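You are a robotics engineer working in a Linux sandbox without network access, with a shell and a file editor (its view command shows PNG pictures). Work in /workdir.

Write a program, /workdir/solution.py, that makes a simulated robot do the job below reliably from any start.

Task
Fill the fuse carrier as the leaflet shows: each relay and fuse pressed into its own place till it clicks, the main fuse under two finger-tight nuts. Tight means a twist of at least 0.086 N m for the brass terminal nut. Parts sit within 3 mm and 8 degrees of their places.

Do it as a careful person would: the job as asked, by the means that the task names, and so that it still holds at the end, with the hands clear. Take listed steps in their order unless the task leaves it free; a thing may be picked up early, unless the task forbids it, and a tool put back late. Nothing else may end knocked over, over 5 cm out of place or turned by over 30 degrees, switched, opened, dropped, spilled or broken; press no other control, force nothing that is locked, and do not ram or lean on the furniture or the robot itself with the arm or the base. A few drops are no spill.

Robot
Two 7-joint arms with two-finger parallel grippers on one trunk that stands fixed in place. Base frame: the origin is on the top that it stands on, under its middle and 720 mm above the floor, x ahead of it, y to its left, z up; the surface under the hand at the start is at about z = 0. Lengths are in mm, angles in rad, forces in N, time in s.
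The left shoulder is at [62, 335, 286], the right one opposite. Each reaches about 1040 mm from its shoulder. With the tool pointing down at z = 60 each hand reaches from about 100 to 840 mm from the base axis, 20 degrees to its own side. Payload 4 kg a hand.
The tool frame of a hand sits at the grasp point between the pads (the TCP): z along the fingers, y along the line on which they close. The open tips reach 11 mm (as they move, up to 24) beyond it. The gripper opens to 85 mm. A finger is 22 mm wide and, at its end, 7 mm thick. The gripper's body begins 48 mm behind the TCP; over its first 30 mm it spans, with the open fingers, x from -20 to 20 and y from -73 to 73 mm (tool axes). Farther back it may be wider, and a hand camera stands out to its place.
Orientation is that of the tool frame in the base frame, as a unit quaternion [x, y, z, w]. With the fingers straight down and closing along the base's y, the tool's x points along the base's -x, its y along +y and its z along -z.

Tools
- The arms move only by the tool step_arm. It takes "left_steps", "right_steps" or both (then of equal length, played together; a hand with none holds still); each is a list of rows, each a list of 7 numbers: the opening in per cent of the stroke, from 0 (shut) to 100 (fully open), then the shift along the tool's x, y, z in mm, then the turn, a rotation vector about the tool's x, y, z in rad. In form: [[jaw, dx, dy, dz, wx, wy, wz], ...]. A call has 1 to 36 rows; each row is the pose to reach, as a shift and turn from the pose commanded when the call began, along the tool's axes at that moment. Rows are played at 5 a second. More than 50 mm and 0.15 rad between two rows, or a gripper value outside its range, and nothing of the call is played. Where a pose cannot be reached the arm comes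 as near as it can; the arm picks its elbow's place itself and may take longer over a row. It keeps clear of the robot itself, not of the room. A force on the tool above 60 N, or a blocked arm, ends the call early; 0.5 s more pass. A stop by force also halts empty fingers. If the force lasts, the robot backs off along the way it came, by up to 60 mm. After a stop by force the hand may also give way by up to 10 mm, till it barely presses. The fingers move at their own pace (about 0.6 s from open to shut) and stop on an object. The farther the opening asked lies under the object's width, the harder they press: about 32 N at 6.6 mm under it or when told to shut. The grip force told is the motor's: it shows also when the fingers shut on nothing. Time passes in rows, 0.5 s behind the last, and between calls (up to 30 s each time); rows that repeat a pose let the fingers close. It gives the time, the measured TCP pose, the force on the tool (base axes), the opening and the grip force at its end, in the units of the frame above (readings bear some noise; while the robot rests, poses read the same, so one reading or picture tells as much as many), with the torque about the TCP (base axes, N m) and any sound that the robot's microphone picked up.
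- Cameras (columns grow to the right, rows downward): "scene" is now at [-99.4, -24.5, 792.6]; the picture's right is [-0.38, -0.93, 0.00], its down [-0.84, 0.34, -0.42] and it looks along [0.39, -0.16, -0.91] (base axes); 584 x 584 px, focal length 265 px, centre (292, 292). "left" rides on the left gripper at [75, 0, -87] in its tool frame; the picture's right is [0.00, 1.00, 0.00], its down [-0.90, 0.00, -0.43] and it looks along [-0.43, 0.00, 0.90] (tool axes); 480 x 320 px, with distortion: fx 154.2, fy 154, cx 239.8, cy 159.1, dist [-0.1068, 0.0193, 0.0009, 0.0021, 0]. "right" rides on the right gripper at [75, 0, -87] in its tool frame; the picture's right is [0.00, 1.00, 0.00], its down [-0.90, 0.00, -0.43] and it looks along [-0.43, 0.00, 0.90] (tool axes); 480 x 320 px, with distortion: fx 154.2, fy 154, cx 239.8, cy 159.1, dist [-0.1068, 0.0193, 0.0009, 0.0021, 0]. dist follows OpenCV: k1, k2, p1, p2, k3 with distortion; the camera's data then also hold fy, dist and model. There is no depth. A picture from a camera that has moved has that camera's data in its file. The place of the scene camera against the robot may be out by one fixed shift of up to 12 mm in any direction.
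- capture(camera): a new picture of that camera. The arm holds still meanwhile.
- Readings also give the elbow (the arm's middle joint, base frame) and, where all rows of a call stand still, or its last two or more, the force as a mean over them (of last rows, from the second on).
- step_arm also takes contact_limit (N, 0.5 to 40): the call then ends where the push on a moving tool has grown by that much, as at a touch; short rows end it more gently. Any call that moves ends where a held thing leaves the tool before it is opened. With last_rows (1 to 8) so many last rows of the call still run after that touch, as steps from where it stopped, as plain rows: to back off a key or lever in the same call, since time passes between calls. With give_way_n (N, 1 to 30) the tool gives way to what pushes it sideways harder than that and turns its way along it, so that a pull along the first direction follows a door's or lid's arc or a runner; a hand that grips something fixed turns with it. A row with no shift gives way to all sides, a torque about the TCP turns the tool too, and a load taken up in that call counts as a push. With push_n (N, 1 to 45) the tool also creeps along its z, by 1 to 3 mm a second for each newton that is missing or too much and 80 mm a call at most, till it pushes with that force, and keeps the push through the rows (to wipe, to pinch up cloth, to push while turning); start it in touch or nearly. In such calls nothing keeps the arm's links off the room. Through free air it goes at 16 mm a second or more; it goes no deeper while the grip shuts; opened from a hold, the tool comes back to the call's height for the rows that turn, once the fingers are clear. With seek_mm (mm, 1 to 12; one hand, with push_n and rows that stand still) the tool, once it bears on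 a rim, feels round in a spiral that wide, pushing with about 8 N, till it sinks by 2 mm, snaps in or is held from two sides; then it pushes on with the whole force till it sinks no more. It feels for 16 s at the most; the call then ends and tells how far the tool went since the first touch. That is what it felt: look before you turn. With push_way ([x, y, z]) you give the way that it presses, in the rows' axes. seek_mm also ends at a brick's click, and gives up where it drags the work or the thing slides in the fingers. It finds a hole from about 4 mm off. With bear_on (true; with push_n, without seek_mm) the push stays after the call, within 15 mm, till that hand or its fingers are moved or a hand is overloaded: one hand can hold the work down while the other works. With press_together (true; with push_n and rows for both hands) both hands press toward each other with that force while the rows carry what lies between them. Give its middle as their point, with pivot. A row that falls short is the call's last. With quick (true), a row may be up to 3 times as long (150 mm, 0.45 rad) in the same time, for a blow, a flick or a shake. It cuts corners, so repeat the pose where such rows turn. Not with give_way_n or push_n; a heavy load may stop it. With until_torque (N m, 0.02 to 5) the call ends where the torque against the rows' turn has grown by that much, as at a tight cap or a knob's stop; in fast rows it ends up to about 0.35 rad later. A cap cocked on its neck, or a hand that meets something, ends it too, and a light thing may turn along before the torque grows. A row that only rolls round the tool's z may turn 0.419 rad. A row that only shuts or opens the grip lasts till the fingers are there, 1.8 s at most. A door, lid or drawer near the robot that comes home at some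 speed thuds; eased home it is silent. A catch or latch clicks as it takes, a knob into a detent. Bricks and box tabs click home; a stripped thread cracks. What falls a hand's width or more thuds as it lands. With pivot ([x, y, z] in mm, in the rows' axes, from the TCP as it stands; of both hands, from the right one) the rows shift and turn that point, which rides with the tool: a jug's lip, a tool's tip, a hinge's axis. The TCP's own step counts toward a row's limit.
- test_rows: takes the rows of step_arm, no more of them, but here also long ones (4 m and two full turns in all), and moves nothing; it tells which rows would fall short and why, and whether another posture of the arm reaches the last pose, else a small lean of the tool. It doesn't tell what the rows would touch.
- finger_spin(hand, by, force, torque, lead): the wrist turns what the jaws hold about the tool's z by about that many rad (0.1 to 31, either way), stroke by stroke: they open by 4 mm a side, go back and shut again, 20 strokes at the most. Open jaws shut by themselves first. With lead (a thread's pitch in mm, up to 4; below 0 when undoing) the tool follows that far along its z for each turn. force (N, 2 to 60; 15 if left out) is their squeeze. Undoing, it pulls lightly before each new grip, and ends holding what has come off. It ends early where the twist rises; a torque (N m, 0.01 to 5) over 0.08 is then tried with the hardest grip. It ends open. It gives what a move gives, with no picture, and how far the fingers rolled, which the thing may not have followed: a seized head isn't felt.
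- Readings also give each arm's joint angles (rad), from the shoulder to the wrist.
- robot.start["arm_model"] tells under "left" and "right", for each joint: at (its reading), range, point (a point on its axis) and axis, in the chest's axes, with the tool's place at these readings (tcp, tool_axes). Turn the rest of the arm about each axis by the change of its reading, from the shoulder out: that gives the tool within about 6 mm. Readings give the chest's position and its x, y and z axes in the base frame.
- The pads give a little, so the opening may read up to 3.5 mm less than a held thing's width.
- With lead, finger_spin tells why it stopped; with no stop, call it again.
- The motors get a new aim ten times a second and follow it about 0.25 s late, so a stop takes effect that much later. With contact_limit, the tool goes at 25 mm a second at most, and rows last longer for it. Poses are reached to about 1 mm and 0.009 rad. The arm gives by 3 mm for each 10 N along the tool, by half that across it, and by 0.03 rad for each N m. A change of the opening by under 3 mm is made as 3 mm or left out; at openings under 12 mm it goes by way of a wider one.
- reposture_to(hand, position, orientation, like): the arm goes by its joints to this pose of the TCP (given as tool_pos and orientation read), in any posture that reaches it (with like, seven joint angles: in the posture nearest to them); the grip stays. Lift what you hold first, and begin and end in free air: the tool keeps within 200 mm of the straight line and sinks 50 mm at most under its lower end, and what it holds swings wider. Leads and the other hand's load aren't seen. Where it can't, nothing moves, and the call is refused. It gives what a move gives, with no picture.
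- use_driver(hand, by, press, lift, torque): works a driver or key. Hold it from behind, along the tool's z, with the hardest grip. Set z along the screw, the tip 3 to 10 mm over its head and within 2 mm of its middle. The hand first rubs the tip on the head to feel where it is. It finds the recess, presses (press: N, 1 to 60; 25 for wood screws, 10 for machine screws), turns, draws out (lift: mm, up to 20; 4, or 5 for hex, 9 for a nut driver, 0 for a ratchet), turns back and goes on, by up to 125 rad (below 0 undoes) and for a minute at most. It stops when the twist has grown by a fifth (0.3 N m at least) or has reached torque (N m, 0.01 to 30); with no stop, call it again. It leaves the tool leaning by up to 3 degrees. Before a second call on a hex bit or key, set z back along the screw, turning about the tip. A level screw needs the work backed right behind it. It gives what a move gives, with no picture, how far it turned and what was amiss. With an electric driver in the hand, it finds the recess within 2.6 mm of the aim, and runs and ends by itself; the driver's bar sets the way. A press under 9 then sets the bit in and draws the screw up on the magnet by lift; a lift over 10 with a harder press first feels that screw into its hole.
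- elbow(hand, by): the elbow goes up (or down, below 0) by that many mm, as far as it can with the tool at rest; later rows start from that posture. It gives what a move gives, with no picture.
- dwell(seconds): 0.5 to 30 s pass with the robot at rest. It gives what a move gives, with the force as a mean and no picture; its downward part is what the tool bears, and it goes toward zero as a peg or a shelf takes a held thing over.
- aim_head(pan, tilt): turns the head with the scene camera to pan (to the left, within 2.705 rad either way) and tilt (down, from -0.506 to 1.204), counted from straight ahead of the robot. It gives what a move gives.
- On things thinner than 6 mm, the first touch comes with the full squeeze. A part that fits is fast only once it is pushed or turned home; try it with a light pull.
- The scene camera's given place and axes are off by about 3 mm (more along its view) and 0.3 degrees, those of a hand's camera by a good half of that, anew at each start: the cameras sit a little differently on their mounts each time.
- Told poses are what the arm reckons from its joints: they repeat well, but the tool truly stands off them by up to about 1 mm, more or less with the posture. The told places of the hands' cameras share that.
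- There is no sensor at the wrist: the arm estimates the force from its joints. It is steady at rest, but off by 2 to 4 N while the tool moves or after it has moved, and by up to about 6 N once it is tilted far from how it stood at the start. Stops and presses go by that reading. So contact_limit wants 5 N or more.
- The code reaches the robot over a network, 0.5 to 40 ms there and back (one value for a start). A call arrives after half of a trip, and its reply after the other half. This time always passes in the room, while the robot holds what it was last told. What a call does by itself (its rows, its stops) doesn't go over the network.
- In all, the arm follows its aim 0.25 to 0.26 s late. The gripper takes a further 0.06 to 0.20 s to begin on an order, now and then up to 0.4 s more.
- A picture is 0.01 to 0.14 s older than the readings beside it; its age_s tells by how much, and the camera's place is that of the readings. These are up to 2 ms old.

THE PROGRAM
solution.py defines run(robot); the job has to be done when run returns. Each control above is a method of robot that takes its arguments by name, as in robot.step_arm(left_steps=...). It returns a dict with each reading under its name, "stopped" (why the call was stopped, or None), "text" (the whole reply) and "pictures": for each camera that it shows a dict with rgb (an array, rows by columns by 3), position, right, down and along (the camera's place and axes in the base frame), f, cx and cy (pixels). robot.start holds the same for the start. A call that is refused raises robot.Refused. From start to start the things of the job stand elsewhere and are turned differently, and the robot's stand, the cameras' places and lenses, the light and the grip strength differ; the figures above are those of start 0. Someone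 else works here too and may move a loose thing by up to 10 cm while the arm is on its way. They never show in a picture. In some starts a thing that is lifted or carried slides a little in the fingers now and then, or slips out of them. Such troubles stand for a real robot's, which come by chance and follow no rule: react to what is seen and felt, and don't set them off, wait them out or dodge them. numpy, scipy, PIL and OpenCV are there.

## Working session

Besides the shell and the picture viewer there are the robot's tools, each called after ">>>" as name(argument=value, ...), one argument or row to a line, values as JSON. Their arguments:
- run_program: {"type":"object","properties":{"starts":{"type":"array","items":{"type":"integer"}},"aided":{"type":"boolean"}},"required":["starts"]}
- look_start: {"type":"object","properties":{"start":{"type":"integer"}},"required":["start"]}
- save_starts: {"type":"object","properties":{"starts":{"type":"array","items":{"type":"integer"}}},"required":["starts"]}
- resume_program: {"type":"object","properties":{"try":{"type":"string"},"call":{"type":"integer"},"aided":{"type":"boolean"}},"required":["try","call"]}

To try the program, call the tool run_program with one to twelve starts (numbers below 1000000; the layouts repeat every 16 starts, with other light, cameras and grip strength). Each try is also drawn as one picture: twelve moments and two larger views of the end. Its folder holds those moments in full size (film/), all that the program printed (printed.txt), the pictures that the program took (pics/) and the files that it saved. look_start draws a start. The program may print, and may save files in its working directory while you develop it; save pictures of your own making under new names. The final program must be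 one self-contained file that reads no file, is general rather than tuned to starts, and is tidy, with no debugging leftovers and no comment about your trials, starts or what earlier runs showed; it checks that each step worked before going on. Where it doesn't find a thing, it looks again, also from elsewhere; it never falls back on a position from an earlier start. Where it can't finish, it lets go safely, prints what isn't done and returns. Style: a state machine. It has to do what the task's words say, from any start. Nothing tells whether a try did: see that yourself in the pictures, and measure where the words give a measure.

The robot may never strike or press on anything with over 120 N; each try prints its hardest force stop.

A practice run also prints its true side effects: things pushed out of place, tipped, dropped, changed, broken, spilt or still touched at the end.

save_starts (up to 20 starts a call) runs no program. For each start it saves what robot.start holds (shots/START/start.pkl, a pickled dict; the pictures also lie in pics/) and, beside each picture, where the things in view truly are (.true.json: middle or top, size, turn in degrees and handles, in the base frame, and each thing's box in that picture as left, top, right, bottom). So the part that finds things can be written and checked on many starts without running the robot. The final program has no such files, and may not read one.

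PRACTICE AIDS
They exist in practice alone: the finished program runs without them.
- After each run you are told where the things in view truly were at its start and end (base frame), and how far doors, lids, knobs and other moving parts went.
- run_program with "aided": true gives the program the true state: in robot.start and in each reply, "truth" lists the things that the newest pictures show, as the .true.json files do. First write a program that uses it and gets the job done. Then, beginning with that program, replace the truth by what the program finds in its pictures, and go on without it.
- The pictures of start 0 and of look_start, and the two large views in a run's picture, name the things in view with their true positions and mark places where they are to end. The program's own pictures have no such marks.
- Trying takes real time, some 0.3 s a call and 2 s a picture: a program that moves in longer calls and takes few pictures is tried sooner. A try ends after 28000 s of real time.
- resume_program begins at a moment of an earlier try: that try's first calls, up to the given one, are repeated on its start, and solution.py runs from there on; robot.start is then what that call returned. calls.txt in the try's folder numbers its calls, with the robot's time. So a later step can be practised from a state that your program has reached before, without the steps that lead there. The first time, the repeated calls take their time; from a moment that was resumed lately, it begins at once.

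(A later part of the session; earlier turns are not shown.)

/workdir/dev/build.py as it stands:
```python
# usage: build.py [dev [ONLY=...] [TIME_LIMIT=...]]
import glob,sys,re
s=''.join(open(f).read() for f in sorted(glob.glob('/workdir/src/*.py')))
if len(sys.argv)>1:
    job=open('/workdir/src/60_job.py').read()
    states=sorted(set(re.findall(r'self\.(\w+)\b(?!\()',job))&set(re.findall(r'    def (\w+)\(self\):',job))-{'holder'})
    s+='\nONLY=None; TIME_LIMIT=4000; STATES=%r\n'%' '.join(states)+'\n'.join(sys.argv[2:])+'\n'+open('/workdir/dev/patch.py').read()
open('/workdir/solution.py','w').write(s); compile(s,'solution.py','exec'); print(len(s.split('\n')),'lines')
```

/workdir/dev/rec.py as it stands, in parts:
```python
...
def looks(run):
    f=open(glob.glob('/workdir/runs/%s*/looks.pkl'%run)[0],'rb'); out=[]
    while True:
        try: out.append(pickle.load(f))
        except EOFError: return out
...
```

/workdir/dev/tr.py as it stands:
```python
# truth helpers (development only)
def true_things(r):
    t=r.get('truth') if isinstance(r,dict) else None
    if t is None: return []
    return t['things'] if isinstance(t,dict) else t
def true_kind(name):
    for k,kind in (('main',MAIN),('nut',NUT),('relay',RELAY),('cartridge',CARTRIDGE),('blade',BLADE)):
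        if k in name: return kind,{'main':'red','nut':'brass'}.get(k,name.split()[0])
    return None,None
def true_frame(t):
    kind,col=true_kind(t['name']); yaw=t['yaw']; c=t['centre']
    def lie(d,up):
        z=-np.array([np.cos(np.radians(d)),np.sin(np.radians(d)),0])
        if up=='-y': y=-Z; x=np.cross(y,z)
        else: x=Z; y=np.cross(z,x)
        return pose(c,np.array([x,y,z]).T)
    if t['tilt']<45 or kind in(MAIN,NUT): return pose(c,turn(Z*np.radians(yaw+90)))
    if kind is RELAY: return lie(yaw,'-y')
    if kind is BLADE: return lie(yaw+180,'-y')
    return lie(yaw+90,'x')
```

```bash
cd /workdir; cat src/50_plan.py src/55_search.py; cat dev/patch.py dev/lg.sh dev/sum.py
```

```text
# ---------------------------------------------------------------- choosing grasps and places

STAND_OFF = 70.0
HOVER = 85.0
OVER_RIM = 22.0
THREAD_LENGTH = 8.9         # from where a nut sits when it is set on, to home
STROKE = 1.0
STRAIGHT_DOWN = [(Z * STAND_OFF,)]
HAND_OVER_COST = 3.0
PARK_COST = 16.0


class Grasp:
    """A pose of the tool in a part's frame. A rough one only serves to get the part out into the open."""

    def __init__(self, tool, width, cost=0.0, rough=False, margin=1.0):
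        self.tool, self.width, self.cost, self.rough = tool, width, cost, rough
        self.margin = margin        # the room that the hand wants with it
        self.lean = math.acos(np.clip(-tool[2, 2], -1, 1))
        self.may_seat = self.lean < 0.5 and not rough


@functools.lru_cache(maxsize=None)
def grasps_of(kind):
    """The grasps with the pads flat on two sides of a part's body, the firmest first."""
    middle, half = (kind.low + kind.high) / 2, (kind.high - kind.low) / 2
    grasps = []
    for along, across in itertools.permutations(range(3), 2):
        if np.ptp(kind.corners[:, across]) > 2 * half[across] + 1:
            continue
        aside, width = 3 - along - across, 2 * half[across]
        face = np.stack(np.meshgrid(*[np.arange(0.5 - h, h) if i != across else [0] for i, h in enumerate(half)]), -1)
        face = middle + face.reshape(-1, 3)
        deepest = min(2 * half[along] - (3.5 if kind is NUT else 1.7), 21)
        depths = [deepest] + [depth for depth in (14, 10.5, 8, 6, 4.3) if depth < deepest - 1.2]
        for sign, flip, depth, lean, slide in itertools.product(
                (1, -1), (1, -1), depths, (0, 0.1, -0.1, 0.26, -0.26, 0.46, -0.46, 0.68, -0.68),
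                (0, 4, -4, 8, -8, 12, -12, 15, -15)):
            approach, closing = sign * np.eye(3)[along], flip * np.eye(3)[across]
            rotation = np.array([np.cross(closing, approach), closing, approach]).T @ spins(lean, 1)
            tip = middle + approach * (depth - half[along] - PAD_HALF * abs(math.sin(lean))) + slide * np.eye(3)[aside]
            local = (face - tip) @ rotation
            area = np.count_nonzero((np.abs(local[:, 0]) < PAD_HALF) & (local[:, 2] < 0))
            if area >= 50:
                cost = 1.2 * math.log(460 / area) + 2.5 * abs(lean) + 0.03 * abs(slide)
                grasps.append(Grasp(pose(tip - tip_reach(width) * rotation[:, 2], rotation), width, cost))
    return sorted(grasps, key=lambda grasp: grasp.cost)


def rough_grasps(thing):
    """Grasps from above at any turn, across whatever corners of the part lie between the pads."""
    corners = [solid.corners() for solid in thing.solids()]
    shares = np.linspace(0, 1, 8)[:, None, None, None]
    points = np.vstack([(c[:, None] + shares * (c - c[:, None])).reshape(-1, 3) for c in corners])
    grasps = []
    for yaw, lean, slide, lift in itertools.product(np.arange(24) * math.pi / 12, (0, 0.3, -0.3), (0, 6, -6, 12, -12),
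                                                    (1.7, 4.5, 7.7)):
        frame = pose((*thing.middle[:2], points[:, 2].min() + lift), turn(Z * yaw) @ DOWN) @ pose(X * slide)
        frame = moved(frame @ pose(rotation=spins(lean, 1)), Z * PAD_HALF * abs(math.sin(lean)))
        local = apply(inverse(frame), points)
        local = local[(np.abs(local[:, 0]) < PAD_HALF) & (local[:, 2] < -1.5)]
        if len(local) < 20:
            continue
        low, high = local[:, 1].min(), local[:, 1].max()
        skew = abs(local[local[:, 1] < low + 1, 0].mean() - local[local[:, 1] > high - 1, 0].mean()) / (high - low + 1)
        if 7 < high - low < 72 and skew < 0.5:
            tool = frame @ pose((0, (low + high) / 2, -tip_reach(high - low)))
            cost = 3 + 3 * skew + 2.5 * abs(lean) + 0.06 * abs(slide) + 0.2 * lift
            grasps.append(Grasp(inverse(thing.frame) @ tool, high - low, cost, rough=True))
    return sorted(grasps, key=lambda grasp: grasp.cost)


@functools.lru_cache(maxsize=50000)
def hands_fit(a, b):
    """Whether two hands leave each other room on one part, while either is open."""
    return all(hand_clearance(inverse(one.tool) @ two.tool, two.width + 10, hand_bulk(round(one.width)))
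               > 1.2 + a.margin for one, two in ((a, b), (b, a)))


def overhead_posture(arm, room):
    """A posture with the hand over the carrier's sockets, in which it can roll all the way round."""
    bulk, options = Bulk(room.solids()), []
    for x, y, z in itertools.product((0, 50), (20, -40, 80), (110, 150)):
        station = arm.station([pose(apply(room.carrier, (x, y, z)), DOWN)], bulk)
        if station:
            postures = station.postures[:, 0] * [1, 1, 1, 1, 1, 1, 0]
            costs = arm.discomfort(postures) + travel_cost(postures[:, :6], arm.joints[:6])
            options.append((costs.min() + (x + abs(y - 20) + z) / 60, postures[costs.argmin()]))
    if not options:
        raise Trouble(f"the {arm.hand} hand doesn't reach over the carrier")
    return min(options, key=lambda option: option[0])[1]


def swing_of(tool, stud, height):
    """The five poses of a stroke about a stud, from the pose in the middle of a stroke on a nut that is home."""
    return [moved(twisted(pose(stud), Z * angle) @ moved(tool, -stud), Z * height)
            for angle in np.linspace(STROKE / 2, -STROKE / 2, 5)]


class Move:
    """A planned use of one arm: its grasp, the part's frame, the station, how wide it opens there, and the cost."""

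    def __init__(self, grasp, frame, station, opening, cost):
        self.grasp, self.frame, self.station, self.opening, self.cost = grasp, frame, station, opening, cost
        self.arm, self.tool = station.arm, frame @ grasp.tool


class Planner:
    """Plans how one step's part gets from where it is to its place."""

    def __init__(self, rig, step):
        self.rig, self.room, self.step, self.kind = rig, rig.room, step, LEAFLET[step][0]
        self.fixed = Bulk(self.room.bounds() + self.room.fixtures())
        self.round_place = Bulk(self.fixed.solids + self.room.fitted_solids()).near(self.room.place(step)[:3, 3], 260)
        self.seatings = {}
        self.shunned = []

    def shun(self, arm, tool):
        """Notes an arm's pose that didn't work out."""
        self.shunned.append((arm, tool))
        self.seatings.clear()

    def dislike(self, arm, tool):
        return sum(1.5 for other, bad in self.shunned
                   if other is arm and apart(bad, tool)[0] < 25 and apart(bad, tool)[1] < 0.3)

    def entry(self, arm, grasp, frame, ways, bulk, plays):
        """The move that brings a grasp down to a frame, or None.

        It takes the first of some ways in that the arm can go, each a list of offsets, and the widest play that fits.
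        """
        tool = frame @ grasp.tool
        for play in plays:
            room = hand_clearance(tool, grasp.width + play, bulk)
            if room > grasp.margin:
                break
        else:
            return None
        for way in ways:
            poses = [moved(tool, offset) for offset in way] + [tool]
            station = arm.station(poses, self.fixed)
            if station and all(hand_clearance(passed, grasp.width + play, bulk) > grasp.margin
                               for passed in (poses[0], moved(tool, Z * 12), moved(tool, Z * 30))):
                break
        else:
            return None
        cost = 0.1 * (plays[0] - play) + 0.3 * max(1.7 - room, 0) + self.dislike(arm, tool)
        return Move(grasp, frame, station, grasp.width + play, cost)

    def ways_in(self, arm):
        """The ways down to the place: from straight above, or from a little aside."""
        inward = unit((arm.chain.shoulder - self.room.place(self.step)[:3, 3]) * (1, 1, 0))
        return [(Z * HOVER + shift, Z * OVER_RIM) for shift in (0, 35 * inward, 25 * X)]

    def seating(self, arm, grasp):
        """The best move that puts the part home with a grasp, or None. A nut only goes onto its stud."""
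        if not grasp.may_seat:
            return None
        if (arm, grasp) not in self.seatings:
            place, moves = moved(self.room.place(self.step), Z * THREAD_LENGTH * (self.kind is NUT)), []
            for k in range(self.kind.symmetry):
                frame = rolled_by(place, 2 * math.pi * k / self.kind.symmetry)
                move = self.entry(arm, grasp, frame, self.ways_in(arm), self.round_place, (9, 6, 3.5))
                if move:
                    move.cost += 0.8 * k * (self.kind is not NUT) + 4 * grasp.lean + min(move.station.costs.min(), 4)
                    moves.append(move)
            self.seatings[arm, grasp] = min(moves, key=lambda move: move.cost, default=None)
        return self.seatings[arm, grasp]

    def wrenching(self):
        """The best move that turns a nut, or None. The pads grip it with their edges, clear of the main fuse's body."""
        place, moves = self.room.place(self.step), []
        outward = X * np.sign(LEAFLET[self.step][2])
        for arm, yaw, lean in itertools.product(self.rig.arms, (0, math.pi), (0, 0.1, -0.1, 0.2, -0.2)):
            rotation = turn(Y * lean) @ turn(Z * yaw) @ DOWN
            grasp = Grasp(backed(pose(turn(Y * lean) @ outward * 6.5 - 0.5 * Z, rotation), tip_reach(NUT_WIDTH)), NUT_WIDTH)
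            swing = swing_of(place @ grasp.tool, place[:3, 3], 0)
            for way in self.ways_in(arm):
                poses = [moved(swing[2], offset) for offset in way] + [swing[0], swing[2], swing[4]]
                station = arm.station(poses, self.fixed)
                if station and min(hand_clearance(tool, NUT_WIDTH + 8, self.round_place) for tool in poses) > 0:
                    cost = station.cost() + 8 * abs(lean) + self.dislike(arm, swing[2])
                    moves.append(Move(grasp, place, station, NUT_WIDTH + 8, cost))
                    break
        return min(moves, key=lambda move: move.cost, default=None)

    def takers(self, arm):
        """The arm's ways to put the part home, the best first."""
        if arm not in self.seatings:
            grasps = [grasp for grasp in grasps_of(self.kind) if grasp.lean < 0.3]
            moves = filter(None, (self.seating(arm, grasp) for grasp in grasps[:500]))
            self.seatings[arm] = sorted(itertools.islice(moves, 80), key=lambda move: move.grasp.cost + move.cost)
        return self.seatings[arm]

    def take_overs(self, giver, grasp):
        """The other arm's seating moves whose grasps fit beside the giver's, the best first."""
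        return (move for move in self.takers(giver.other) if not grasp.rough and hands_fit(grasp, move.grasp))

    def onward(self, arm, grasp):
        """The cost of the rest of the step once an arm holds the part."""
        seating = self.seating(arm, grasp)
        if seating:
            return seating.cost
        taker = next(self.take_overs(arm, grasp), None)
        return HAND_OVER_COST + taker.grasp.cost + taker.cost if taker else PARK_COST

    def least_onward(self, arm, grasp):
        if grasp.may_seat and self.takers(arm):
            return self.takers(arm)[0].cost - 0.5
        takers = self.takers(arm.other)
        return min(HAND_OVER_COST + takers[0].grasp.cost + takers[0].cost, PARK_COST) if takers else PARK_COST

    def best_pick(self, grasps, frame, bulk):
        best, floors = None, {}
        for grasp, arm in itertools.product(grasps, self.rig.arms):
            if best and grasp.cost + floors.get(arm, 0) + self.least_onward(arm, grasp) > best.cost:
                continue
            move = self.entry(arm, grasp, frame, STRAIGHT_DOWN, bulk, (14, 9, 5))
            if move:
                move.cost += 0.5 * move.station.cost()
                floors[arm] = min(floors.get(arm, np.inf) + 0.01, move.cost)
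                move.cost += grasp.cost
                if not best or move.cost + self.least_onward(arm, grasp) < best.cost:
                    move.cost += self.onward(arm, grasp)
                    best = move if not best or move.cost < best.cost else best
        return best

    def pick(self, thing):
        """The best move that takes up a loose part, its cost being that of the whole step; or None."""
        bulk = Bulk(self.room.solids(but=thing)).near(thing.middle, 260)
        square = [grasp for grasp in grasps_of(self.kind) if thing.frame[2, :3] @ grasp.tool[:3, 2] < -0.7]
        return self.best_pick(square, thing.frame, bulk) or self.best_pick(rough_grasps(thing), thing.frame, bulk)

    def backdrop(self, tool, point):
        """How much bare top lies behind a point as a hand's camera sees it, from 0 to 1."""
        eye = apply(tool, CAMERA_MOUNT[:3, 3])
        if eye[2] < point[2] + 30:
            return 0.0
        behind = eye + (point - eye) * eye[2] / (eye[2] - point[2])
        room = Bulk(self.room.fixtures()).distance(behind[None])[0]
        return float(ramp(room, 20, 90) * self.room.on_bench(behind, 90))

    def meeting(self, giver, held, seating):
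        """Stations for a hand-over, one for the giver and one for the taker; or None."""
        taker, random = giver.other, giver.random
        turns = Rotation.random(4000, random_state=random).as_matrix()
        give, take = turns @ held.tool[:3, 2], turns @ seating.grasp.tool[:3, 2]
        turns = turns[(give[:, 2] < 0.15) & (take[:, 2] < 0.15) & (giver.side * (take - give)[:, 1] > 0.5)]
        furniture, options = Bulk(self.room.fixtures()), []
        for rotation in turns[:220]:
            frame = pose(random.uniform((170, -280, 85), (450, 280, 230)), rotation)
            a, b = frame @ held.tool, frame @ seating.grasp.tool
            giving = giver.station([a, backed(a, STAND_OFF)])
            taking = giving and taker.station([backed(b, STAND_OFF), b])
            if taking:
                taking.costs = taking.costs + seating.station.costs_from(taking.postures[:, 1]).min(axis=1)
                below = furniture.distance(frame[None, :3, 3] * (1, 1, 0))[0]
                sight = sum(self.backdrop(backed(tool, STAND_OFF), frame[:3, 3]) for tool in (a, b))
                cost = frame[2, 3] / 90 + 1.5 * ramp(below, 70, 10) - (1.5 if giver.load.colour in PLAIN else 0.6) * sight
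                options.append((cost + giving.cost() + taking.cost(), giving, taking))
        bulk = Bulk(self.room.solids())
        for _, *stations in sorted(options, key=lambda option: option[0])[:60]:
            giving, taking = (station.only(np.min([station.arm.clearance(joints, bulk) for joints in
                                                   station.postures.transpose(1, 0, 2)], axis=0) > 16)
                              for station in stations)
            if giving and taking:
                giving = giving.only([giving.costs_from(giver.joints).argmin()])
                there = Bulk(giver.solids(giving.postures[0, 0]))
                gone = Bulk(giver.solids(giving.postures[0, 1]))
                taking = taking.only(np.min([taker.clearance(taking.postures[:, k], bulk, LINKS)
                                             for k, bulk in ((0, there), (1, there), (1, gone))], axis=0) > 25)
                if taking and taker.clearance(taking.postures[:, 0], there).max() > 0:
                    return giving, taking
        return None

    def parking(self, arm, grasp):
        """The move that lays the held part on a free spot from which the step can go on, or None."""
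        thing = arm.load
        if grasp.rough:
            upright = thing.frame[:3, :3]
        else:
            up = max(np.vstack([np.eye(3), -np.eye(3)]), key=lambda axis: -axis @ grasp.tool[:3, 2])
            upright = turn_onto(up, Z)
        bulk = Bulk(self.room.solids())
        spots = level_grid(pose(), np.arange(140, 500, 30.0), np.arange(-330, 331, 30.0)).reshape(-1, 3)
        room = Bulk(self.room.solids()[1:]).distance(spots + 12 * Z)
        rank = np.abs(spots[:, 1]) / 100 + np.abs(spots[:, 0] - 280) / 150 + np.maximum(75 - room, 0) / 10
        options = []
        for spot, yaw in itertools.product(spots[np.argsort(rank)[:8]], np.arange(8) * math.pi / 4):
            frame = pose(spot, turn(Z * yaw) @ upright)
            tips = apply(frame @ grasp.tool, hand_skin(round(grasp.width))[0])
            frame = moved(frame, Z * max(0.3 - apply(frame, thing.kind.corners)[:, 2].min(), 1.5 - tips[:, 2].min()))
            move = self.entry(arm, grasp, frame, STRAIGHT_DOWN, bulk.near(spot, 260), (12,))
            if move:
                options.append((move.cost + 0.5 * move.station.cost() + 0.1 * len(options) ** 0.5, move))
        moves = [move for _, move in sorted(options, key=lambda option: option[0])]
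        for move in moves[:6] if not grasp.rough else ():
            thing.frame = move.frame
            again = self.pick(thing)
            if again and again.cost < PARK_COST:
                return move
        return moves[0] if moves else None

    def lookout(self, target, distance):
        """The best station from which a hand's camera looks down on a target; or None."""
        bulk, options = Bulk(self.room.solids()), []
        for arm, yaw, (slant, heading) in itertools.product(
                self.rig.arms, np.arange(8) * math.pi / 4 + self.rig.arms[0].random.uniform(0, 0.8),
                ((0.3, 0), (0.0, 0), (0.4, 1.4), (0.4, -1.4), (0.55, 0))):
            ray = turn(Z * (yaw + heading)) @ (math.sin(slant), 0, -math.cos(slant))
            rotation = turn(Z * yaw) @ DOWN
            rotation = turn(0.6 * turn_of(turn_onto(rotation @ (-0.3, 0, 0.954), ray))) @ rotation
            tool = pose(target - distance * ray - rotation @ CAMERA_MOUNT[:3, 3], rotation)
            station = min(tool[0, 3], apply(tool, -Z * arm.chain.hand)[0]) > 50 and arm.station([tool])
            if station:
                cost = station.cost() + 6 * self.room.hidden(target, tool) + slant + self.dislike(arm, tool)
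                options.append((cost, station))
        for _, station in sorted(options, key=lambda option: option[0]):
            station = station.only(station.arm.clearance(station.postures[:, 0], bulk) > 10)
            if station:
                return station
        return self.lookout(target, distance + 45) if distance < 330 else None


# ---------------------------------------------------------------- searching the bench

class Search:
    """How likely each place on the bench still is to hold a part that hasn't been seen."""

    def __init__(self, room):
        self.room = room
        self.places = level_grid(pose(Z * 5), np.arange(0, room.bench[1, 0], 20), np.arange(*room.bench[:, 1], 20))
        x, y, _ = np.moveaxis(apply(inverse(room.leaflet), self.places), -1, 0)
        self.open = ((x < -10) | (np.abs(y) > 240)) & (Bulk(POST + room.columns).distance(self.places) > 10)
        x, y, _ = np.moveaxis(self.places - room.carrier[:3, 3], -1, 0)
        self.usual = (soft_box(x, 290, 30) * soft_box(y, 470, 30) + 0.02) * self.open
        self.doubt = self.usual.copy()

    def around(self, point, spread):
        return np.exp(-0.5 * ((self.places - point)[..., :2] ** 2).sum(axis=-1) / spread ** 2)

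    def note(self, view):
        """Takes in what a view shows."""
        take_stock(view, self.room)
        raised = Bulk(self.room.furniture()).distance(self.places) < 4
        seen = sees_well(view, self.places) & (raised | view.shows(self.places, view.bare))
        self.doubt *= np.where(seen, 0.05 + 0.35 * ramp(view.scale(self.places), 1.6, 2.9), 1)

    def miss(self, point):
        """Notes that a part has gone from a place."""
        self.doubt += self.open * (self.around(point, 60) + 0.2 * self.around(point, 160)) + 0.01 * self.usual

    def target(self):
        """The place to look at next, and from how far."""
        weight = cv2.GaussianBlur(self.doubt, (0, 0), 3.5) * self.open
        place = self.places[np.unravel_index(weight.argmax(), weight.shape)]
        self.doubt *= 1 - 0.6 * self.around(place, 70)
        return place + 20 * Z, 190 + 90 * float(ramp(weight.max(), 0.1, 0.4))




# ================================================================ development logging
import pickle, time, traceback
np.set_printoptions(precision=1, suppress=True, linewidth=220)
LOG = open('log.txt', 'w', buffering=1); DUMP = open('looks.pkl', 'wb')
class G: job = None; truth = []; n = 0; state = ''; calls = 0
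def clock(): return G.job.rig.readings.get('clock', 0) if G.job else 0
def log(*a): print('%6.1f' % clock(), *a, file=LOG)
def plain_thing(t): return (t.kind.name, t.colour, t.frame.copy(), t.merit, t.blur, t.examined)
def nearest_truth(p):
    if not G.truth: return None
    return min(G.truth, key=lambda t: np.linalg.norm(np.array(t['centre']) - p))
def versus(thing):
    t = nearest_truth(thing.middle); f = thing.frame
    s = '%s m%.2f at %s z%s' % (thing.name, thing.merit, thing.middle, f[:3, 2].round(2).tolist())
    if t:
        e = thing.middle - t['centre']; ok = t['name'].startswith(thing.name) or thing.kind is MAIN and 'main' in t['name'] or thing.kind is NUT and 'nut' in t['name']
        s += ' | %s err %s yaw %s tilt %s%s' % ('' if ok else t['name'], e, t['yaw'], t['tilt'], '' if ok and np.linalg.norm(e) < 5 else ' WRONG')
    return s
_call = Rig.call
def call(self, name, **kw):
    G.calls += 1
    try: _call(self, name, **kw)
    except Trouble as e: log('   refused', name, e); raise
    hand = kw.get('hand') or ('left' if 'left_steps' in kw else 'right'); r = self.readings
    extra = [x for x in r['text'].split('\n') if not x.startswith(('clock', 'left_', 'right_', 'chest', 'head', 'right joints', 'left joints'))]
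    opts = {k: v for k, v in kw.items() if k in ('contact_limit', 'push_n', 'seek_mm', 'by', 'until_torque')}
    log('    #%d' % G.calls, name[:6], hand[0], len(kw.get(hand + '_steps', ())), opts or '', np.array(r[hand + '_tool_pos']), 'gap', r[hand + '_finger_gap'],
        'F', np.array(r[hand + '_wrist_force']), 'j7 %.2f' % r[hand + '_joint angles'][6], *extra)
Rig.call = call
def picture(self):
    G.calls += 1
    r = self.rig.robot.capture(camera=self.hand); G.truth = r.get('truth') or []; p = r['pictures'][self.hand]; room = self.rig.room
    rec = dict(n=G.n, call=G.calls, hand=self.hand, state=G.state, step=G.job.step, truth=G.truth, picture={**p, 'rgb': cv2.imencode('.png', p['rgb'])[1]},
               readings={k: v for k, v in self.rig.readings.items() if k not in ('pictures', 'truth')},
               arms=[(a.mount_error, a.top_colour, a.load and plain_thing(a.load), a.grip) for a in self.rig.arms],
               room=(room.bench, room.carrier, room.leaflet, room.rack, [plain_thing(t) for t in room.loose], list(room.fitted)),
               thing=G.job.thing and plain_thing(G.job.thing))
    pickle.dump(rec, DUMP); DUMP.flush(); log('    #%d' % G.calls, 'look', G.n, self.hand); G.n += 1
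    return p
Arm.picture = picture
_stock = take_stock
def take_stock(view, room):
    before = list(room.loose); _stock(view, room)
    for t in before:
        if t not in room.loose: log('  - gone', t.name, t.middle)
    for t in room.loose:
        if t not in before: log('  + new', versus(t))
_examine = examine
def examine(views, thing, room):
    t = _examine(views, thing, room); log('  examine', thing.name, thing.middle, '->', t and versus(t)); return t
_mg = Job.measure_grip
def measure_grip(self, views):
    arm = self.holder; g0 = arm.grip.copy(); _mg(self, views); d = arm.grip[:3, 3] - g0[:3, 3]
    log('  grip moved', d, 'turned', np.degrees(turn_of(arm.grip[:3, :3] @ g0[:3, :3].T)), versus(self.thing), 'x%s' % self.thing.frame[:3, 0].round(2).tolist())
Job.measure_grip = measure_grip
_fit = fit_carrier
def fit_carrier(views, sightings, carrier, a, b):
    c, m = _fit(views, sightings, carrier, a, b); t = [t for t in G.truth if 'carrier' in t['name']]
    log('  carrier', [len(p) for p, _ in sightings], c[:3, 3], 'yaw %.2f' % np.degrees(turn_of(c[:3, :3])[2]), 'mount', m[:3, 3], np.degrees(turn_of(m[:3, :3])), t and (t[0]['centre'], t[0]['yaw']))
    return c, m
def wrap_state(name):
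    f = getattr(Job, name)
    def g(self):
        G.state = name; h = self.holder
        log('STATE', name, self.title(self.step) if name in ('find', 'done', 'give_up') else '', 'step', self.step, h.hand if h else '', 'cpu %.0f' % time.process_time())
        if name == 'line_up' or name == 'carry': log('  grasp w %.1f' % self.grasp.width, 'tip', apply(inverse(h.grip), Z * tip_reach(self.grasp.width)), 'z', inverse(h.grip)[:3, 2].round(2).tolist(), 'y', inverse(h.grip)[:3, 1].round(2).tolist(), self.grasp.rough)
        if clock() > TIME_LIMIT and name not in ('report', 'finish'): return self.report
        try: return f(self)
        except Trouble as e: log('TROUBLE', e); raise
    setattr(Job, name, g)
for _n in STATES.split(): wrap_state(_n)
def run(robot):
    G.job = Job(robot)
    if ONLY: G.job.to_do = list(ONLY); G.job.rounds = 5
    try: G.job.run()
    except Exception: log(traceback.format_exc()); print(traceback.format_exc()[-600:])
    log('END cpu %.0f' % time.process_time(), 'rss', __import__('resource').getrusage(0).ru_maxrss // 1000)
#!/bin/bash
# usage: lg.sh run from to  (sim seconds)
awk -v a=$2 -v b=$3 '$1+0>=a && $1+0<=b' /workdir/runs/$1*/log.txt | grep -v "${4:-XXXX}" | sed -E "s/stopped( in row [0-9]+)? \((left|right) hand\):/STOP/; s/the force on the tool changed.*/touch/; s/; the commanded.*//; s/the (left|right) tool went since the first touch/went/; s/[{}']//g; s/ +/ /g; s/\[ /[/g; s/contact_limit: /cl/; s/step_a/s/; s/repost/R/" | cut -c1-${W:-200}
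# sum.py RUN [min states]: the states of each step that wasn't plain
import sys,glob,re
AB=dict(find='f',inspect='i',pick='P',carry='',line_up='L',press_home='!',hand_over='H',park='K',recover='*',give_up='GIVEUP',done='',next_step='',tighten='T',set_on_stud='!',lay_on_studs='!')
for f in sorted(glob.glob('/workdir/runs/%s*/log.txt'%sys.argv[1])):
    out=[];cur=None
    for l in open(f):
        w=l.split()
        if len(w)>2 and w[1]=='STATE':
            t=float(w[0])
            if w[2]=='next_step' or cur is None or w[2] in('check_all',):
                if cur: out.append((cur[0],cur[1],t-cur[1],cur[2]))
                cur=[None,t,'']
            else:
                m=re.search(r'step (\w+)',l); cur[0]=m.group(1); cur[2]+=AB.get(w[2],'<'+w[2]+'>')
    out.append((cur[0],cur[1],t-cur[1],cur[2]))
    lim=int(sys.argv[2]) if len(sys.argv)>2 else 0
    print(f.split('/')[-2][4:],' '.join('%s@%.0f:%s'%(s,t0,re.sub(r'f{3,}',lambda m:'f%d'%len(m.group()),q)[:60]) for s,t0,d,q in out if len(q.replace('f',''))>lim or q.count('f')>8),'END',t)
```

```bash
cd /workdir; python3 dev/sum.py 017 5; ls runs/017_start22; cat dev/v7.py; cat dev/rec.py; cat dev/v6.py; cat dev/mkset.py
```

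```text
start16 None@0:<calibrate> 2@282:f4iPL*f14iPL*L!T 3@621:fiPHLLLLL! 5@783:fiPHLL!*LL! 10@1144:fiPKiPHL! 11@1239:fiPKiPH*H*HL! 12@1349:fiPKiPHL! 14@1508:fiPHHL! 16@1657:fiPHKiPHL!*LKiPH*f8iPH*HL! None@1948:<finish><report> END 1955.7
start17 None@0:<calibrate> 3@496:fifiPHLL! 5@635:fiPHLKiPH*fifif3iP*fiPHL!*L!*L!*L!*LL!*L!*LLL!*LLL!*LLKiPLL! 6@1153:fiPHLL! 8@1279:fiffif3iffiffiffif3if15iffiPHL! 10@1607:fiPHKiPL! 11@1705:fiPKiPHL! 12@1822:fiP*fiPK*ffiPHL! 13@1948:fiPKiPHKiPHL! 16@2250:fiPKiPHKiPHL! None@2471:<finish><report> END 2478.0
start18 None@0:<calibrate> 3@518:fiPHLLLLL! 4@608:fiPHKiPHL! 5@733:fiPHL!*L! 8@973:fifififfif4if4if4iffifif12if3if4ififif3iffifif9if4if4ififfif 10@1524:fifiPHL! 13@1725:fiPKiPHL! 16@1986:fiPKiPHL! 8@2083:f12iPKiPHL! None@2278:<finish><report> END 2283.5
start20 None@0:<calibrate> 3@486:fiPHLLLL! 4@560:fiPHLLLL! 5@646:f3iPHLL! 6@733:fiPHL*fiffiPH*H*H*H*H*H*H*H*H*H*H*H*GIVEUP 8@1140:fiPKiPHL! 11@1385:fiPKiPHL! 12@1490:fiPHLLL! 14@1629:fiPKiPHL! 15@1750:fiPKiPHKiPHL! 16@1896:fiP*fiPKiPHL! 6@2045:fiPH*H*H*H*H*H*H*H*H*H*H*H*H*GIVEUP None@2331:<finish><report> END 2336.9
start21 None@0:<calibrate> 4@570:fiPKiPHLLL! 5@678:fiPHLLLLLL! 7@822:fiPH*ffiPH*ffiPHL! 8@942:fiPHL*fif8if4ififfifif29iffif4ififififfiPKiPHL! 11@1554:fiPK*fiP*fiffiPHH*HL! 13@1794:fiPHKiPHL! 14@1913:f23*f107GIVEUP 15@2501:fiPHLLL! 16@2599:f17<report> END 2702.5
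start22 None@0:<calibrate> 1@83:fiPKiPL!T 3@544:fiPHLLLLL! 4@633:fiPHKiPLLL!*L!*LLLL!*L!*L!*L!*LL!*L!*LLL!*L!*L!*L!*LL!*GIVEU 5@1080:fiPHLLL!*L!*L!*L!*L!*L!*LLLLLLLLLLL! 6@1327:fiPHLLLLLL! 8@1476:fiPHLLLLL! 9@1545:fiPKiPHL!*L! 12@1796:fiPKiPHL! 13@1893:fiPKiPHL! 15@2037:fiPKiPHL! 4@2213:fiPLL!*L!*L!*L!*LL!*L!*L!*L!*L!*L!*L!*LLL!*KiPL!*GIVEUP None@2565:<finish><report> END 2575.2
start23 None@0:<calibrate> 0@42:ffiPLKiPL! 3@543:fiPHLLL! 5@678:fifiPHL! 6@758:fiPH*f3iPH*ffiPH*H*H*H*H*H*H*H*H*H*H*GIVEUP*GIVEUP 8@1142:fiPHL*fiffiPHL!*L!*KiPL!*LKiPL!*L!*L! 10@1540:fif5iPHKififfifif3iPHL! 11@1707:fiPH*HL! 14@1916:fiPHKiPHKiPHKiPHHL! 15@2109:fiPKiPHHL! 16@2245:f8*f22iPK*K*KiPHKiPHKiPHL!*LLL!*LL!*LLLL!*<report> END 2709.6
start24 None@0:<calibrate> 3@483:fifiPHL! 4@553:fiP*fiP*fiPHL! 5@656:fiPHLLLLLLLLLLLLLLLLLLLLLLLL!*L!*L!*L!*L!*L!*L!*L!*L!*L!*L!* 7@1290:fiPHL!*L!*LKiPL! 8@1465:fiPKiPHL! 11@1692:fifiPKiPHKiPHL! 12@1835:fiPKiPHL! 14@1991:f40*f82<report> END 2711.1
calls.txt
film
film.png
log.txt
looks.pkl
pics
printed.txt
solution.py
exec(open('/workdir/dev/rec.py').read())
import sys
pairs,held=pickle.load(open('/workdir/tmp/set.pkl','rb')); rng=np.random.default_rng(0)
cases=[]
for recs in held:
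    rig=rig_at(recs[0],recs[0]['mounts']); arm=next(a for a in rig.arms if a.load); th=arm.load
    views=[view_of(r,r['mounts'])[1] for r in recs]
    ts=[t for r in recs for t in r['truth'] if true_kind(t['name'])==th.sort]
    if not ts: continue
    t=min(ts,key=lambda t:np.linalg.norm(t['centre']-th.middle))
    cases.append((recs[0]['run'][9:],recs[0]['n'],views,th,arm.tool,t))
def one(c,shift=(0,0,0)):
    run,n,views,th,tool,t=c; x=Thing(th.kind,th.colour,moved(th.frame,tool[:3,:3]@shift))
    f=held_frame(views,x,tool); return [(m[:3,3]-t['centre'])@tool[:3,:3] for m in (x.frame,f)],[np.degrees(np.arccos(m[2,2]))-t['tilt'] for m in (x.frame,f)]
if __name__=='__main__':
  for c in cases:
    e,a=one(c); e2,a2=one(c,(3,0,-3))
    print(c[0],c[1],len(c[2]),c[3].name[-9:],'pred',e[0],'%.0f'%a[0],'fit',e[1],'%.0f'%a[1],'shifted',e2[1],'%.0f'%a2[1])
# rebuilds recorded looks
exec(open('/workdir/dev/ld.py').read())
KINDS={k.name:k for k in (MAIN,NUT,RELAY,CARTRIDGE,BLADE)}
def looks(run):
    f=open(glob.glob('/workdir/runs/%s*/looks.pkl'%run)[0],'rb'); out=[]
    while True:
        try: out.append(pickle.load(f))
        except EOFError: return out
def thing_of(p):
    if not p: return None
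    t=Thing(KINDS[p[0]],p[1],p[2].copy(),p[3]); t.blur,t.examined=p[4:6]; return t
def pic_of(rec): return {**rec['picture'],'rgb':cv2.imdecode(rec['picture']['rgb'],-1)}
def rig_at(rec,mounts=None):
    rig=Rig(FR(rec['readings'])); room=rig.room
    room.bench,room.carrier,room.leaflet,room.rack,loose,fitted=rec['room']
    room.loose=[thing_of(p) for p in loose]; room.fitted={s:Thing(*LEAFLET[s][:2],room.place(s)) for s in fitted}
    for i,(a,(m,tc,load,grip)) in enumerate(zip(rig.arms,rec['arms'])): a.mount_error,a.top_colour,a.load,a.grip=m if mounts is None else mounts[i],tc,thing_of(load),grip
    return rig
def view_of(rec,mounts=None):
    rig=rig_at(rec,mounts); return rig,rig.view(pic_of(rec),rig.arms[HANDS.index(rec['hand'])])
def near_truth(rec,p): return min(rec['truth'],key=lambda t:np.linalg.norm(np.array(t['centre'])-p)) if rec['truth'] else None
def recalibrated(L):
    mounts=[]; fits=[]
    for k in (0,3):
        views=[view_of(r,[np.eye(4)]*2)[1] for r in L[k:k+3]]; c=L[k]['room'][1]
        s=[openings_in(v,c,30) for v in views]
        c,m=fit_carrier(views,s,c,(20,20,0.7,0.002,0.002,0.1),(2,2,3,0.005,0.005,0.005)); mounts.append(m); fits.append((c,views,s))
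    return mounts,fits
exec(open('/workdir/dev/rec.py').read())
import sys
pairs,held=pickle.load(open('/workdir/tmp/set.pkl','rb')); ims=[]
for a,b in pairs:
    if '%s:%d'%(a['run'][:3]+'/'+a['run'][9:],a['n']) in sys.argv[1:]:
        rig,v0=view_of(a,a['mounts']); v1=view_of(b,a['mounts'])[1]; th=thing_of(a['thing'])
        th=min(rig.room.loose,key=lambda x:np.linalg.norm(x.middle-th.middle)); f=examine([v0,v1],th,rig.room) or th
        for v in (v0,v1):
            c=v.project(f.middle).round().astype(int)-24; raw=patch(v.rgb,c,np.array((48,48)))
            ims.append(crop(v,f.kind,f.frame,'%s %d %s'%(a['run'][9:],a['n'],f.name),n=48,k=5))
        c=v0.project(f.middle).round().astype(int)-24
        ims.append(cv2.resize(np.dstack([patch(v0.tints.own(f.colour),c,np.array((48,48)))*255]*2+[patch(v0.tints.bare,c,np.array((48,48)))*90]),None,fx=5,fy=5,interpolation=0).astype(np.uint8))
        print([(t.name,t.middle) for t in rig.room.loose if np.linalg.norm(t.middle-f.middle)<40])
save('a',grid(ims,6))
# collects inspect pairs and held looks of some runs, with fresh calibration
exec(open('/workdir/dev/rec.py').read())
import sys
pairs,held=[],[]
for run in sorted(sum((glob.glob('/workdir/runs/%s_start*'%r) for r in sys.argv[1:]),[])):
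    name=run.split('/')[-1]; f=open(run+'/looks.pkl','rb'); L=[]
    while True:
        try: L.append(pickle.load(f))
        except EOFError: break
    if not L or not L[-1]['truth'] and not L[-2]['truth']: continue
    mounts,_=recalibrated(L); i=6
    for r in L: r['mounts']=mounts; r['run']=name
    while i<len(L):
        r=L[i]; two=i+1<len(L) and L[i+1]['state']==r['state']
        if r['state']=='inspect' and two: pairs.append((r,L[i+1])); i+=1
        elif r['state']=='hand_over' and two: held.append((r,L[i+1])); i+=1
        elif any(a[2] for a in r['arms']): held.append((r,))
        i+=1
pickle.dump((pairs,held),open('/workdir/tmp/set.pkl','wb')); print(len(pairs),len(held))
```

```bash
cd /workdir; W=230 dev/lg.sh 017_start24 690 800 'carrier\|R [lr]\|STATE carry' | grep -v "^ *[0-9.]* #.* s [lr] .*gap" | head -50; echo; W=230 dev/lg.sh 017_start22 690 860 'carrier\|R [lr]' | grep  "grip moved\|TROUBLE" | head -30
```

```text
 695.1 #376 R l 0 [378.6 -201.5 176.5] gap 41.6 F [-2. -1.1 -0.6] j7 0.03
 695.1 #377 look 39 right
 695.1 #378 look 40 left
 695.1 grip moved [0.3 0. -0.1] turned [90. -0.4 0.3] black relay m0.70 at [401.1 -257.5 107.6] z[-0.25, 0.62, 0.74] | err [3.1 -6.5 -8.4] yaw -66.0 tilt 139 WRONG x[-0.3, 0.68, -0.67]
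 703.7 #384 look 41 left
 703.7 #385 look 42 right
 703.7 grip moved [-0.3 -0. -0.5] turned [0. -1.1 0. ] black relay m0.70 at [400.6 -257.2 107.8] z[-0.23, 0.63, 0.74] | err [2.6 -6.2 -7.2] yaw -66.0 tilt 139 WRONG x[-0.3, 0.68, -0.67]
 703.7 grasp w 28.0 tip [0. -0.4 -3.1] z [0.0, -0.02, -1.0] y [-1.0, -0.0, 0.0] False
 703.7 STATE line_up step 5 left cpu 33
 703.7 grasp w 28.0 tip [0. -0.4 -3.1] z [0.0, -0.02, -1.0] y [-1.0, -0.0, 0.0] False
 706.1 #386 R r 0 [482.3 -399.8 366.4] gap 38.8 F [0.4 0.8 1.4] j7 2.23
 707.2 #387 R r 0 [449.1 -370.6 395.6] gap 38.8 F [-1.6 2.9 1.8] j7 2.31
 709.8 #388 R l 0 [287.1 -161.5 133.7] gap 28.1 F [-1.3 -0.3 -1.4] j7 0.58
 712.7 #389 R l 0 [312.5 12.2 155.1] gap 28.1 F [-1.9 -1.3 -1.2] j7 1.21
 713.8 #391 look 43 left
 713.8 grip moved [-1.7 0. 1.4] turned [0. -8. -0.] black relay m0.70 at [312.5 13.7 132.7] z[0.0, -0.14, 0.99] | err [0.5 0.7 -11.3] yaw -180.0 tilt 178 WRONG x[1.0, -0.0, -0.0]
 713.8 grasp w 28.0 tip [0. -2.3 -1.3] z [0.0, -0.16, -0.99] y [-1.0, -0.0, 0.0] False
 713.8 STATE line_up step 5 left cpu 34
 713.8 grasp w 28.0 tip [0. -2.3 -1.3] z [0.0, -0.16, -0.99] y [-1.0, -0.0, 0.0] False
 715.1 #392 R l 0 [312.5 13.8 157. ] gap 28.1 F [-2.3 0.5 -3.8] j7 1.32
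 716.2 #394 look 44 left
 716.2 grip moved [0.8 0. -1.7] turned [-0. 7.4 0. ] black relay m0.70 at [312.4 11.9 136.5] z[0.0, 0.13, 0.99] | err [0.4 -1.1 -9.5] yaw -180.0 tilt 170 WRONG x[1.0, -0.0, -0.0]
 716.2 grasp w 28.0 tip [0. -1.4 -3.4] z [0.0, -0.03, -1.0] y [-1.0, -0.0, 0.0] False
 716.2 STATE line_up step 5 left cpu 34
 716.2 grasp w 28.0 tip [0. -1.4 -3.4] z [0.0, -0.03, -1.0] y [-1.0, -0.0, 0.0] False
 717.5 #395 R l 0 [312.2 11.4 154.9] gap 28.1 F [-1.4 -0.5 -2.4] j7 1.20
 718.6 #397 look 45 left
 718.6 grip moved [-1.1 -0. 2. ] turned [0. -7.4 -0. ] black relay m0.70 at [312.1 13.1 132.4] z[0.01, -0.13, 0.99] | err [0.1 1.1 -11.6] yaw -180.0 tilt 178 WRONG x[1.0, -0.0, -0.01]
 718.6 grasp w 28.0 tip [0. -2.6 -1. ] z [0.0, -0.16, -0.99] y [-1.0, -0.0, 0.0] False
 718.6 STATE line_up step 5 left cpu 34
 718.6 grasp w 28.0 tip [0. -2.6 -1. ] z [0.0, -0.16, -0.99] y [-1.0, -0.0, 0.0] False
 719.9 #398 R l 0 [312.8 13. 157.2] gap 28.1 F [-2. -0.3 -1.5] j7 1.30
 721.0 #400 look 46 left
 721.0 grip moved [0.8 -0. -2.5] turned [-0. 6.9 0. ] black relay m0.70 at [312.7 11.2 137. ] z[0.0, 0.12, 0.99] | err [0.7 -0.8 -9. ] yaw -180.0 tilt 170 WRONG x[1.0, -0.0, -0.0]
 721.0 grasp w 28.0 tip [0. -1.8 -3.8] z [0.0, -0.04, -1.0] y [-1.0, -0.0, 0.0] False
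 721.0 STATE line_up step 5 left cpu 35
 721.0 grasp w 28.0 tip [0. -1.8 -3.8] z [0.0, -0.04, -1.0] y [-1.0, -0.0, 0.0] False
 722.4 #401 R l 0 [312.4 11.3 154.5] gap 28.1 F [-1.2 0.4 -0.4] j7 1.12
 723.5 #403 look 47 left
 723.5 grip moved [-1. 0. 2.7] turned [0. -5.7 -0. ] black relay m0.70 at [312.3 13. 131.8] z[0.0, -0.1, 1.0] | err [0.3 1. -11.2] yaw -180.0 tilt 177 WRONG x[1.0, -0.0, -0.0]
 723.5 grasp w 28.0 tip [0. -2.8 -0.8] z [0.0, -0.14, -0.99] y [-1.0, -0.0, 0.0] False
 723.5 STATE line_up step 5 left cpu 35
 723.5 grasp w 28.0 tip [0. -2.8 -0.8] z [0.0, -0.14, -0.99] y [-1.0, -0.0, 0.0] False
 724.7 #404 R l 0 [312.1 12.4 157.3] gap 28.1 F [-1.4 -0.5 -1.7] j7 1.19
 725.9 #406 look 48 left
 725.9 grip moved [-0.1 0. -0.2] turned [-0. 6.9 0. ] black relay m0.70 at [312.1 11.9 134.6] z[0.0, 0.12, 0.99] | err [0.1 -0.1 -11.4] yaw -180.0 tilt 171 WRONG x[1.0, -0.0, -0.0]
 725.9 grasp w 28.0 tip [0. -2.8 -1.4] z [0.0, -0.02, -1.0] y [-1.0, -0.0, 0.0] False
 725.9 STATE line_up step 5 left cpu 35
 725.9 grasp w 28.0 tip [0. -2.8 -1.4] z [0.0, -0.02, -1.0] y [-1.0, -0.0, 0.0] False
 727.1 #407 R l 0 [311.8 9.7 156.6] gap 28.1 F [-1.8 -1.1 -2.4] j7 1.07

 715.2 grip moved [-6.3 0. 6.4] turned [-0. 1.1 -0. ] grey relay m0.82 at [312.8 -49.1 128.3] z[-0.0, -0.02, 1.0] | err [-0.2 -6.1 -6.7] yaw 90.0 tilt 0 WRONG x[1.0, -0.01, 0.0]
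 719.0 grip moved [5.6 0. -9.3] turned [0. -2.3 -0. ] grey relay m0.82 at [313.3 -37.3 143.7] z[-0.0, 0.04, 1.0] | err [0.3 -0.3 2.7] yaw 90.0 tilt 1 x[1.0, -0.0, 0.0]
 721.5 grip moved [0.3 -0. 2.7] turned [-0. 3.4 -0. ] grey relay m0.82 at [313.2 -42.8 131.7] z[0.0, -0.06, 1.0] | err [0.2 0.2 0.7] yaw 90.0 tilt 1 x[1.0, -0.0, -0.0]
 743.3 TROUBLE no click, 11 mm over the seat
 748.0 grip moved [0.6 0. -0.7] turned [0. -3.4 0. ] grey relay m0.82 at [313.1 -42.6 135.5] z[0.0, 0.06, 1.0] | err [0.1 0.4 1.5] yaw 90.0 tilt 2 x[1.0, -0.0, -0.0]
 761.2 TROUBLE no click, 12 mm over the seat
 765.5 grip moved [-4.6 -0. 5.2] turned [0. 1.7 -0. ] grey relay m0.82 at [313.1 -47.4 129.3] z[-0.0, -0.03, 1.0] | err [0.1 -3.4 -4.7] yaw 90.0 tilt 1 WRONG x[1.0, -0.0, 0.0]
 767.8 grip moved [3.7 0. -7.2] turned [0. -1.7 0. ] grey relay m0.82 at [313.4 -38.9 141.9] z[-0.0, 0.03, 1.0] | err [0.4 0.1 2.9] yaw 90.0 tilt 0 x[1.0, -0.01, 0.0]
 770.1 grip moved [-3.1 0. 6.6] turned [-0. 2.3 0. ] grey relay m0.82 at [312.9 -45.8 127.9] z[-0.0, -0.04, 1.0] | err [-0.1 -2.8 -4.1] yaw 90.0 tilt 1 x[1.0, -0.0, 0.0]
 772.4 grip moved [-1.2 -0. 1.2] turned [0. 0.6 0. ] grey relay m0.82 at [312.7 -43.7 133.3] z[-0.0, -0.01, 1.0] | err [-0.3 -4.7 -4.7] yaw 90.0 tilt 1 WRONG x[1.0, -0.0, 0.0]
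 795.5 TROUBLE no click, 6 mm over the seat
 799.9 grip moved [1.4 0. -1.8] turned [-0. 0.6 0. ] grey relay m0.82 at [312.5 -41.5 136.7] z[-0.0, -0.01, 1.0] | err [-0.5 -3.5 -3.3] yaw 90.0 tilt 0 x[1.0, -0.0, 0.0]
 818.6 TROUBLE no click, 7 mm over the seat
 823.0 grip moved [0.5 0. -1.4] turned [0. -0. -0.] grey relay m0.82 at [313.5 -42.4 135.9] z[0.0, -0.0, 1.0] | err [0.5 -3.4 -2.1] yaw 90.0 tilt 0 x[1.0, -0.0, -0.0]
 843.6 TROUBLE no click, 8 mm over the seat
 848.1 grip moved [-0.1 -0. 0.3] turned [0. 1.1 0. ] grey relay m0.82 at [312.2 -42.8 134.5] z[0.0, -0.02, 1.0] | err [0.2 -2.8 -2.5] yaw 90.0 tilt 0 x[1.0, -0.01, -0.0]
```

```bash
cd /workdir; cat dev/ld.py; cat dev/x.py; python3 - <<'E'
exec(open('dev/rec.py').read())
L=looks('017_start24'); r=L[60]
print(r['truth'][0]); print(r['truth'][1])
E
```

```text
import glob,pickle,time,json
def src(*pre): return ''.join(open(f).read() for f in sorted(glob.glob('/workdir/src/*.py')) if not pre or f.split('/')[-1][:2] in pre)
exec(compile(src(),'/workdir/tmp/all.py','exec')); open('/workdir/tmp/all.py','w').write(src())
np.set_printoptions(precision=1,suppress=True,linewidth=190)
def save(n,im): cv2.imwrite('/workdir/tmp/'+n+'.png',np.clip(im,0,255).astype(np.uint8)[:,:,::-1])
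def grid(ims,n):
    ims=list(ims)
    while len(ims)%n: ims.append(np.zeros_like(ims[0]))
    return np.vstack([np.hstack(ims[i:i+n]) for i in range(0,len(ims),n)])

exec(open('/workdir/dev/tr.py').read())
def start_of(s): return pickle.load(open(f'/workdir/shots/{s}/start.pkl','rb'))
def truth_of(s,cam): return json.load(open(f'/workdir/shots/{s}/pics/000_{cam}.true.json'))['things']
class FR:
    def __init__(s,st): s.start=st
def rig_of(s):
    st=start_of(s); rig=Rig(FR(st)); v=rig.view(st['pictures']['scene']); room=rig.room
    room.bench=find_bench(v); room.carrier=find_carrier(v,room.bench)
    room.leaflet=find_leaflet(v,room); room.rack=find_rack([v],room.carrier); return rig,st
def tinted(v,room):
    v.expect(room); g=(greenness(v.rgb)>0.06)&(v.bare>0); v.tints=Tints(v,np.median(v.rgb[g],axis=0)); return v
def outline(im,v,kind,frame,k=1,off=(0,0),col=(255,255,255)):
    for s in kind.solids:
        p=((v.project(apply(frame,s.corners()))+0.5-off)*k-0.5)*4
        cv2.polylines(im,[cv2.convexHull(p.round().astype(np.int32))],True,col,1,cv2.LINE_AA,2)
def crop(v,kind,frame,label='',n=60,k=4,gain=0.7):
    c=v.project(frame[:3,3]).round().astype(int)-n//2
    im=patch(v.rgb,c,np.array((n,n))); im=cv2.resize(255*(im/255)**gain,None,fx=k,fy=k,interpolation=cv2.INTER_CUBIC).clip(0,255).astype(np.uint8)
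    outline(im,v,kind,frame,k,c); cv2.putText(im,label,(2,12),0,.42,(255,255,0),1,cv2.LINE_AA); return im
# builds an experiment: x.py RUN LOOK script  -> the room as at that look, then the script's function trial(job)
import sys,subprocess
subprocess.run(['python3','/workdir/dev/build.py','dev'],stdout=subprocess.DEVNULL)
run,n,script=sys.argv[1:4]
s=open('/workdir/solution.py').read()+'''
import glob
KINDS={k.name:k for k in (MAIN,NUT,RELAY,CARTRIDGE,BLADE)}
def thing_of(p):
    if not p: return None
    t=Thing(KINDS[p[0]],p[1],p[2].copy(),p[3]); t.blur,t.examined=p[4:6]; return t
def run(robot):
    f=open(glob.glob('/workdir/runs/%s*/looks.pkl')[0],'rb')
    for _ in range(%s+1): rec=pickle.load(f)
    robot.start={**rec['readings'],**robot.start}
    job=G.job=Job(robot); room=job.room
    room.bench,room.carrier,room.leaflet,room.rack,loose,fitted=rec['room']
    room.loose=[thing_of(p) for p in loose]; room.fitted={s:Thing(*LEAFLET[s][:2],room.place(s)) for s in fitted}
    for a,(m,tc,load,grip) in zip(job.arms,rec['arms']): a.mount_error,a.top_colour=m,tc; a.opening=0 if a.reading('grasp_force')>10 else a.gap
    job.search=Search(room)
    try: trial(job,rec)
    except Exception: log(traceback.format_exc()); print(traceback.format_exc()[-600:])
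'''%(run,n)+open(script).read()
open('/workdir/solution.py','w').write(s); compile(s,'s','exec')
{'name': 'main fuse', 'centre': [273.0, -81.0, 50.0], 'size': [19.0, 69.0, 13.0], 'yaw': 90.0, 'tilt': 0, 'foot_top_z': [44.0, 57.0]}
{'name': 'brass terminal nut', 'centre': [247.0, -81.0, 55.0], 'size': [17.0, 17.0, 11.0], 'yaw': -170.0, 'tilt': 0, 'foot_top_z': [50.0, 61.0]}
```

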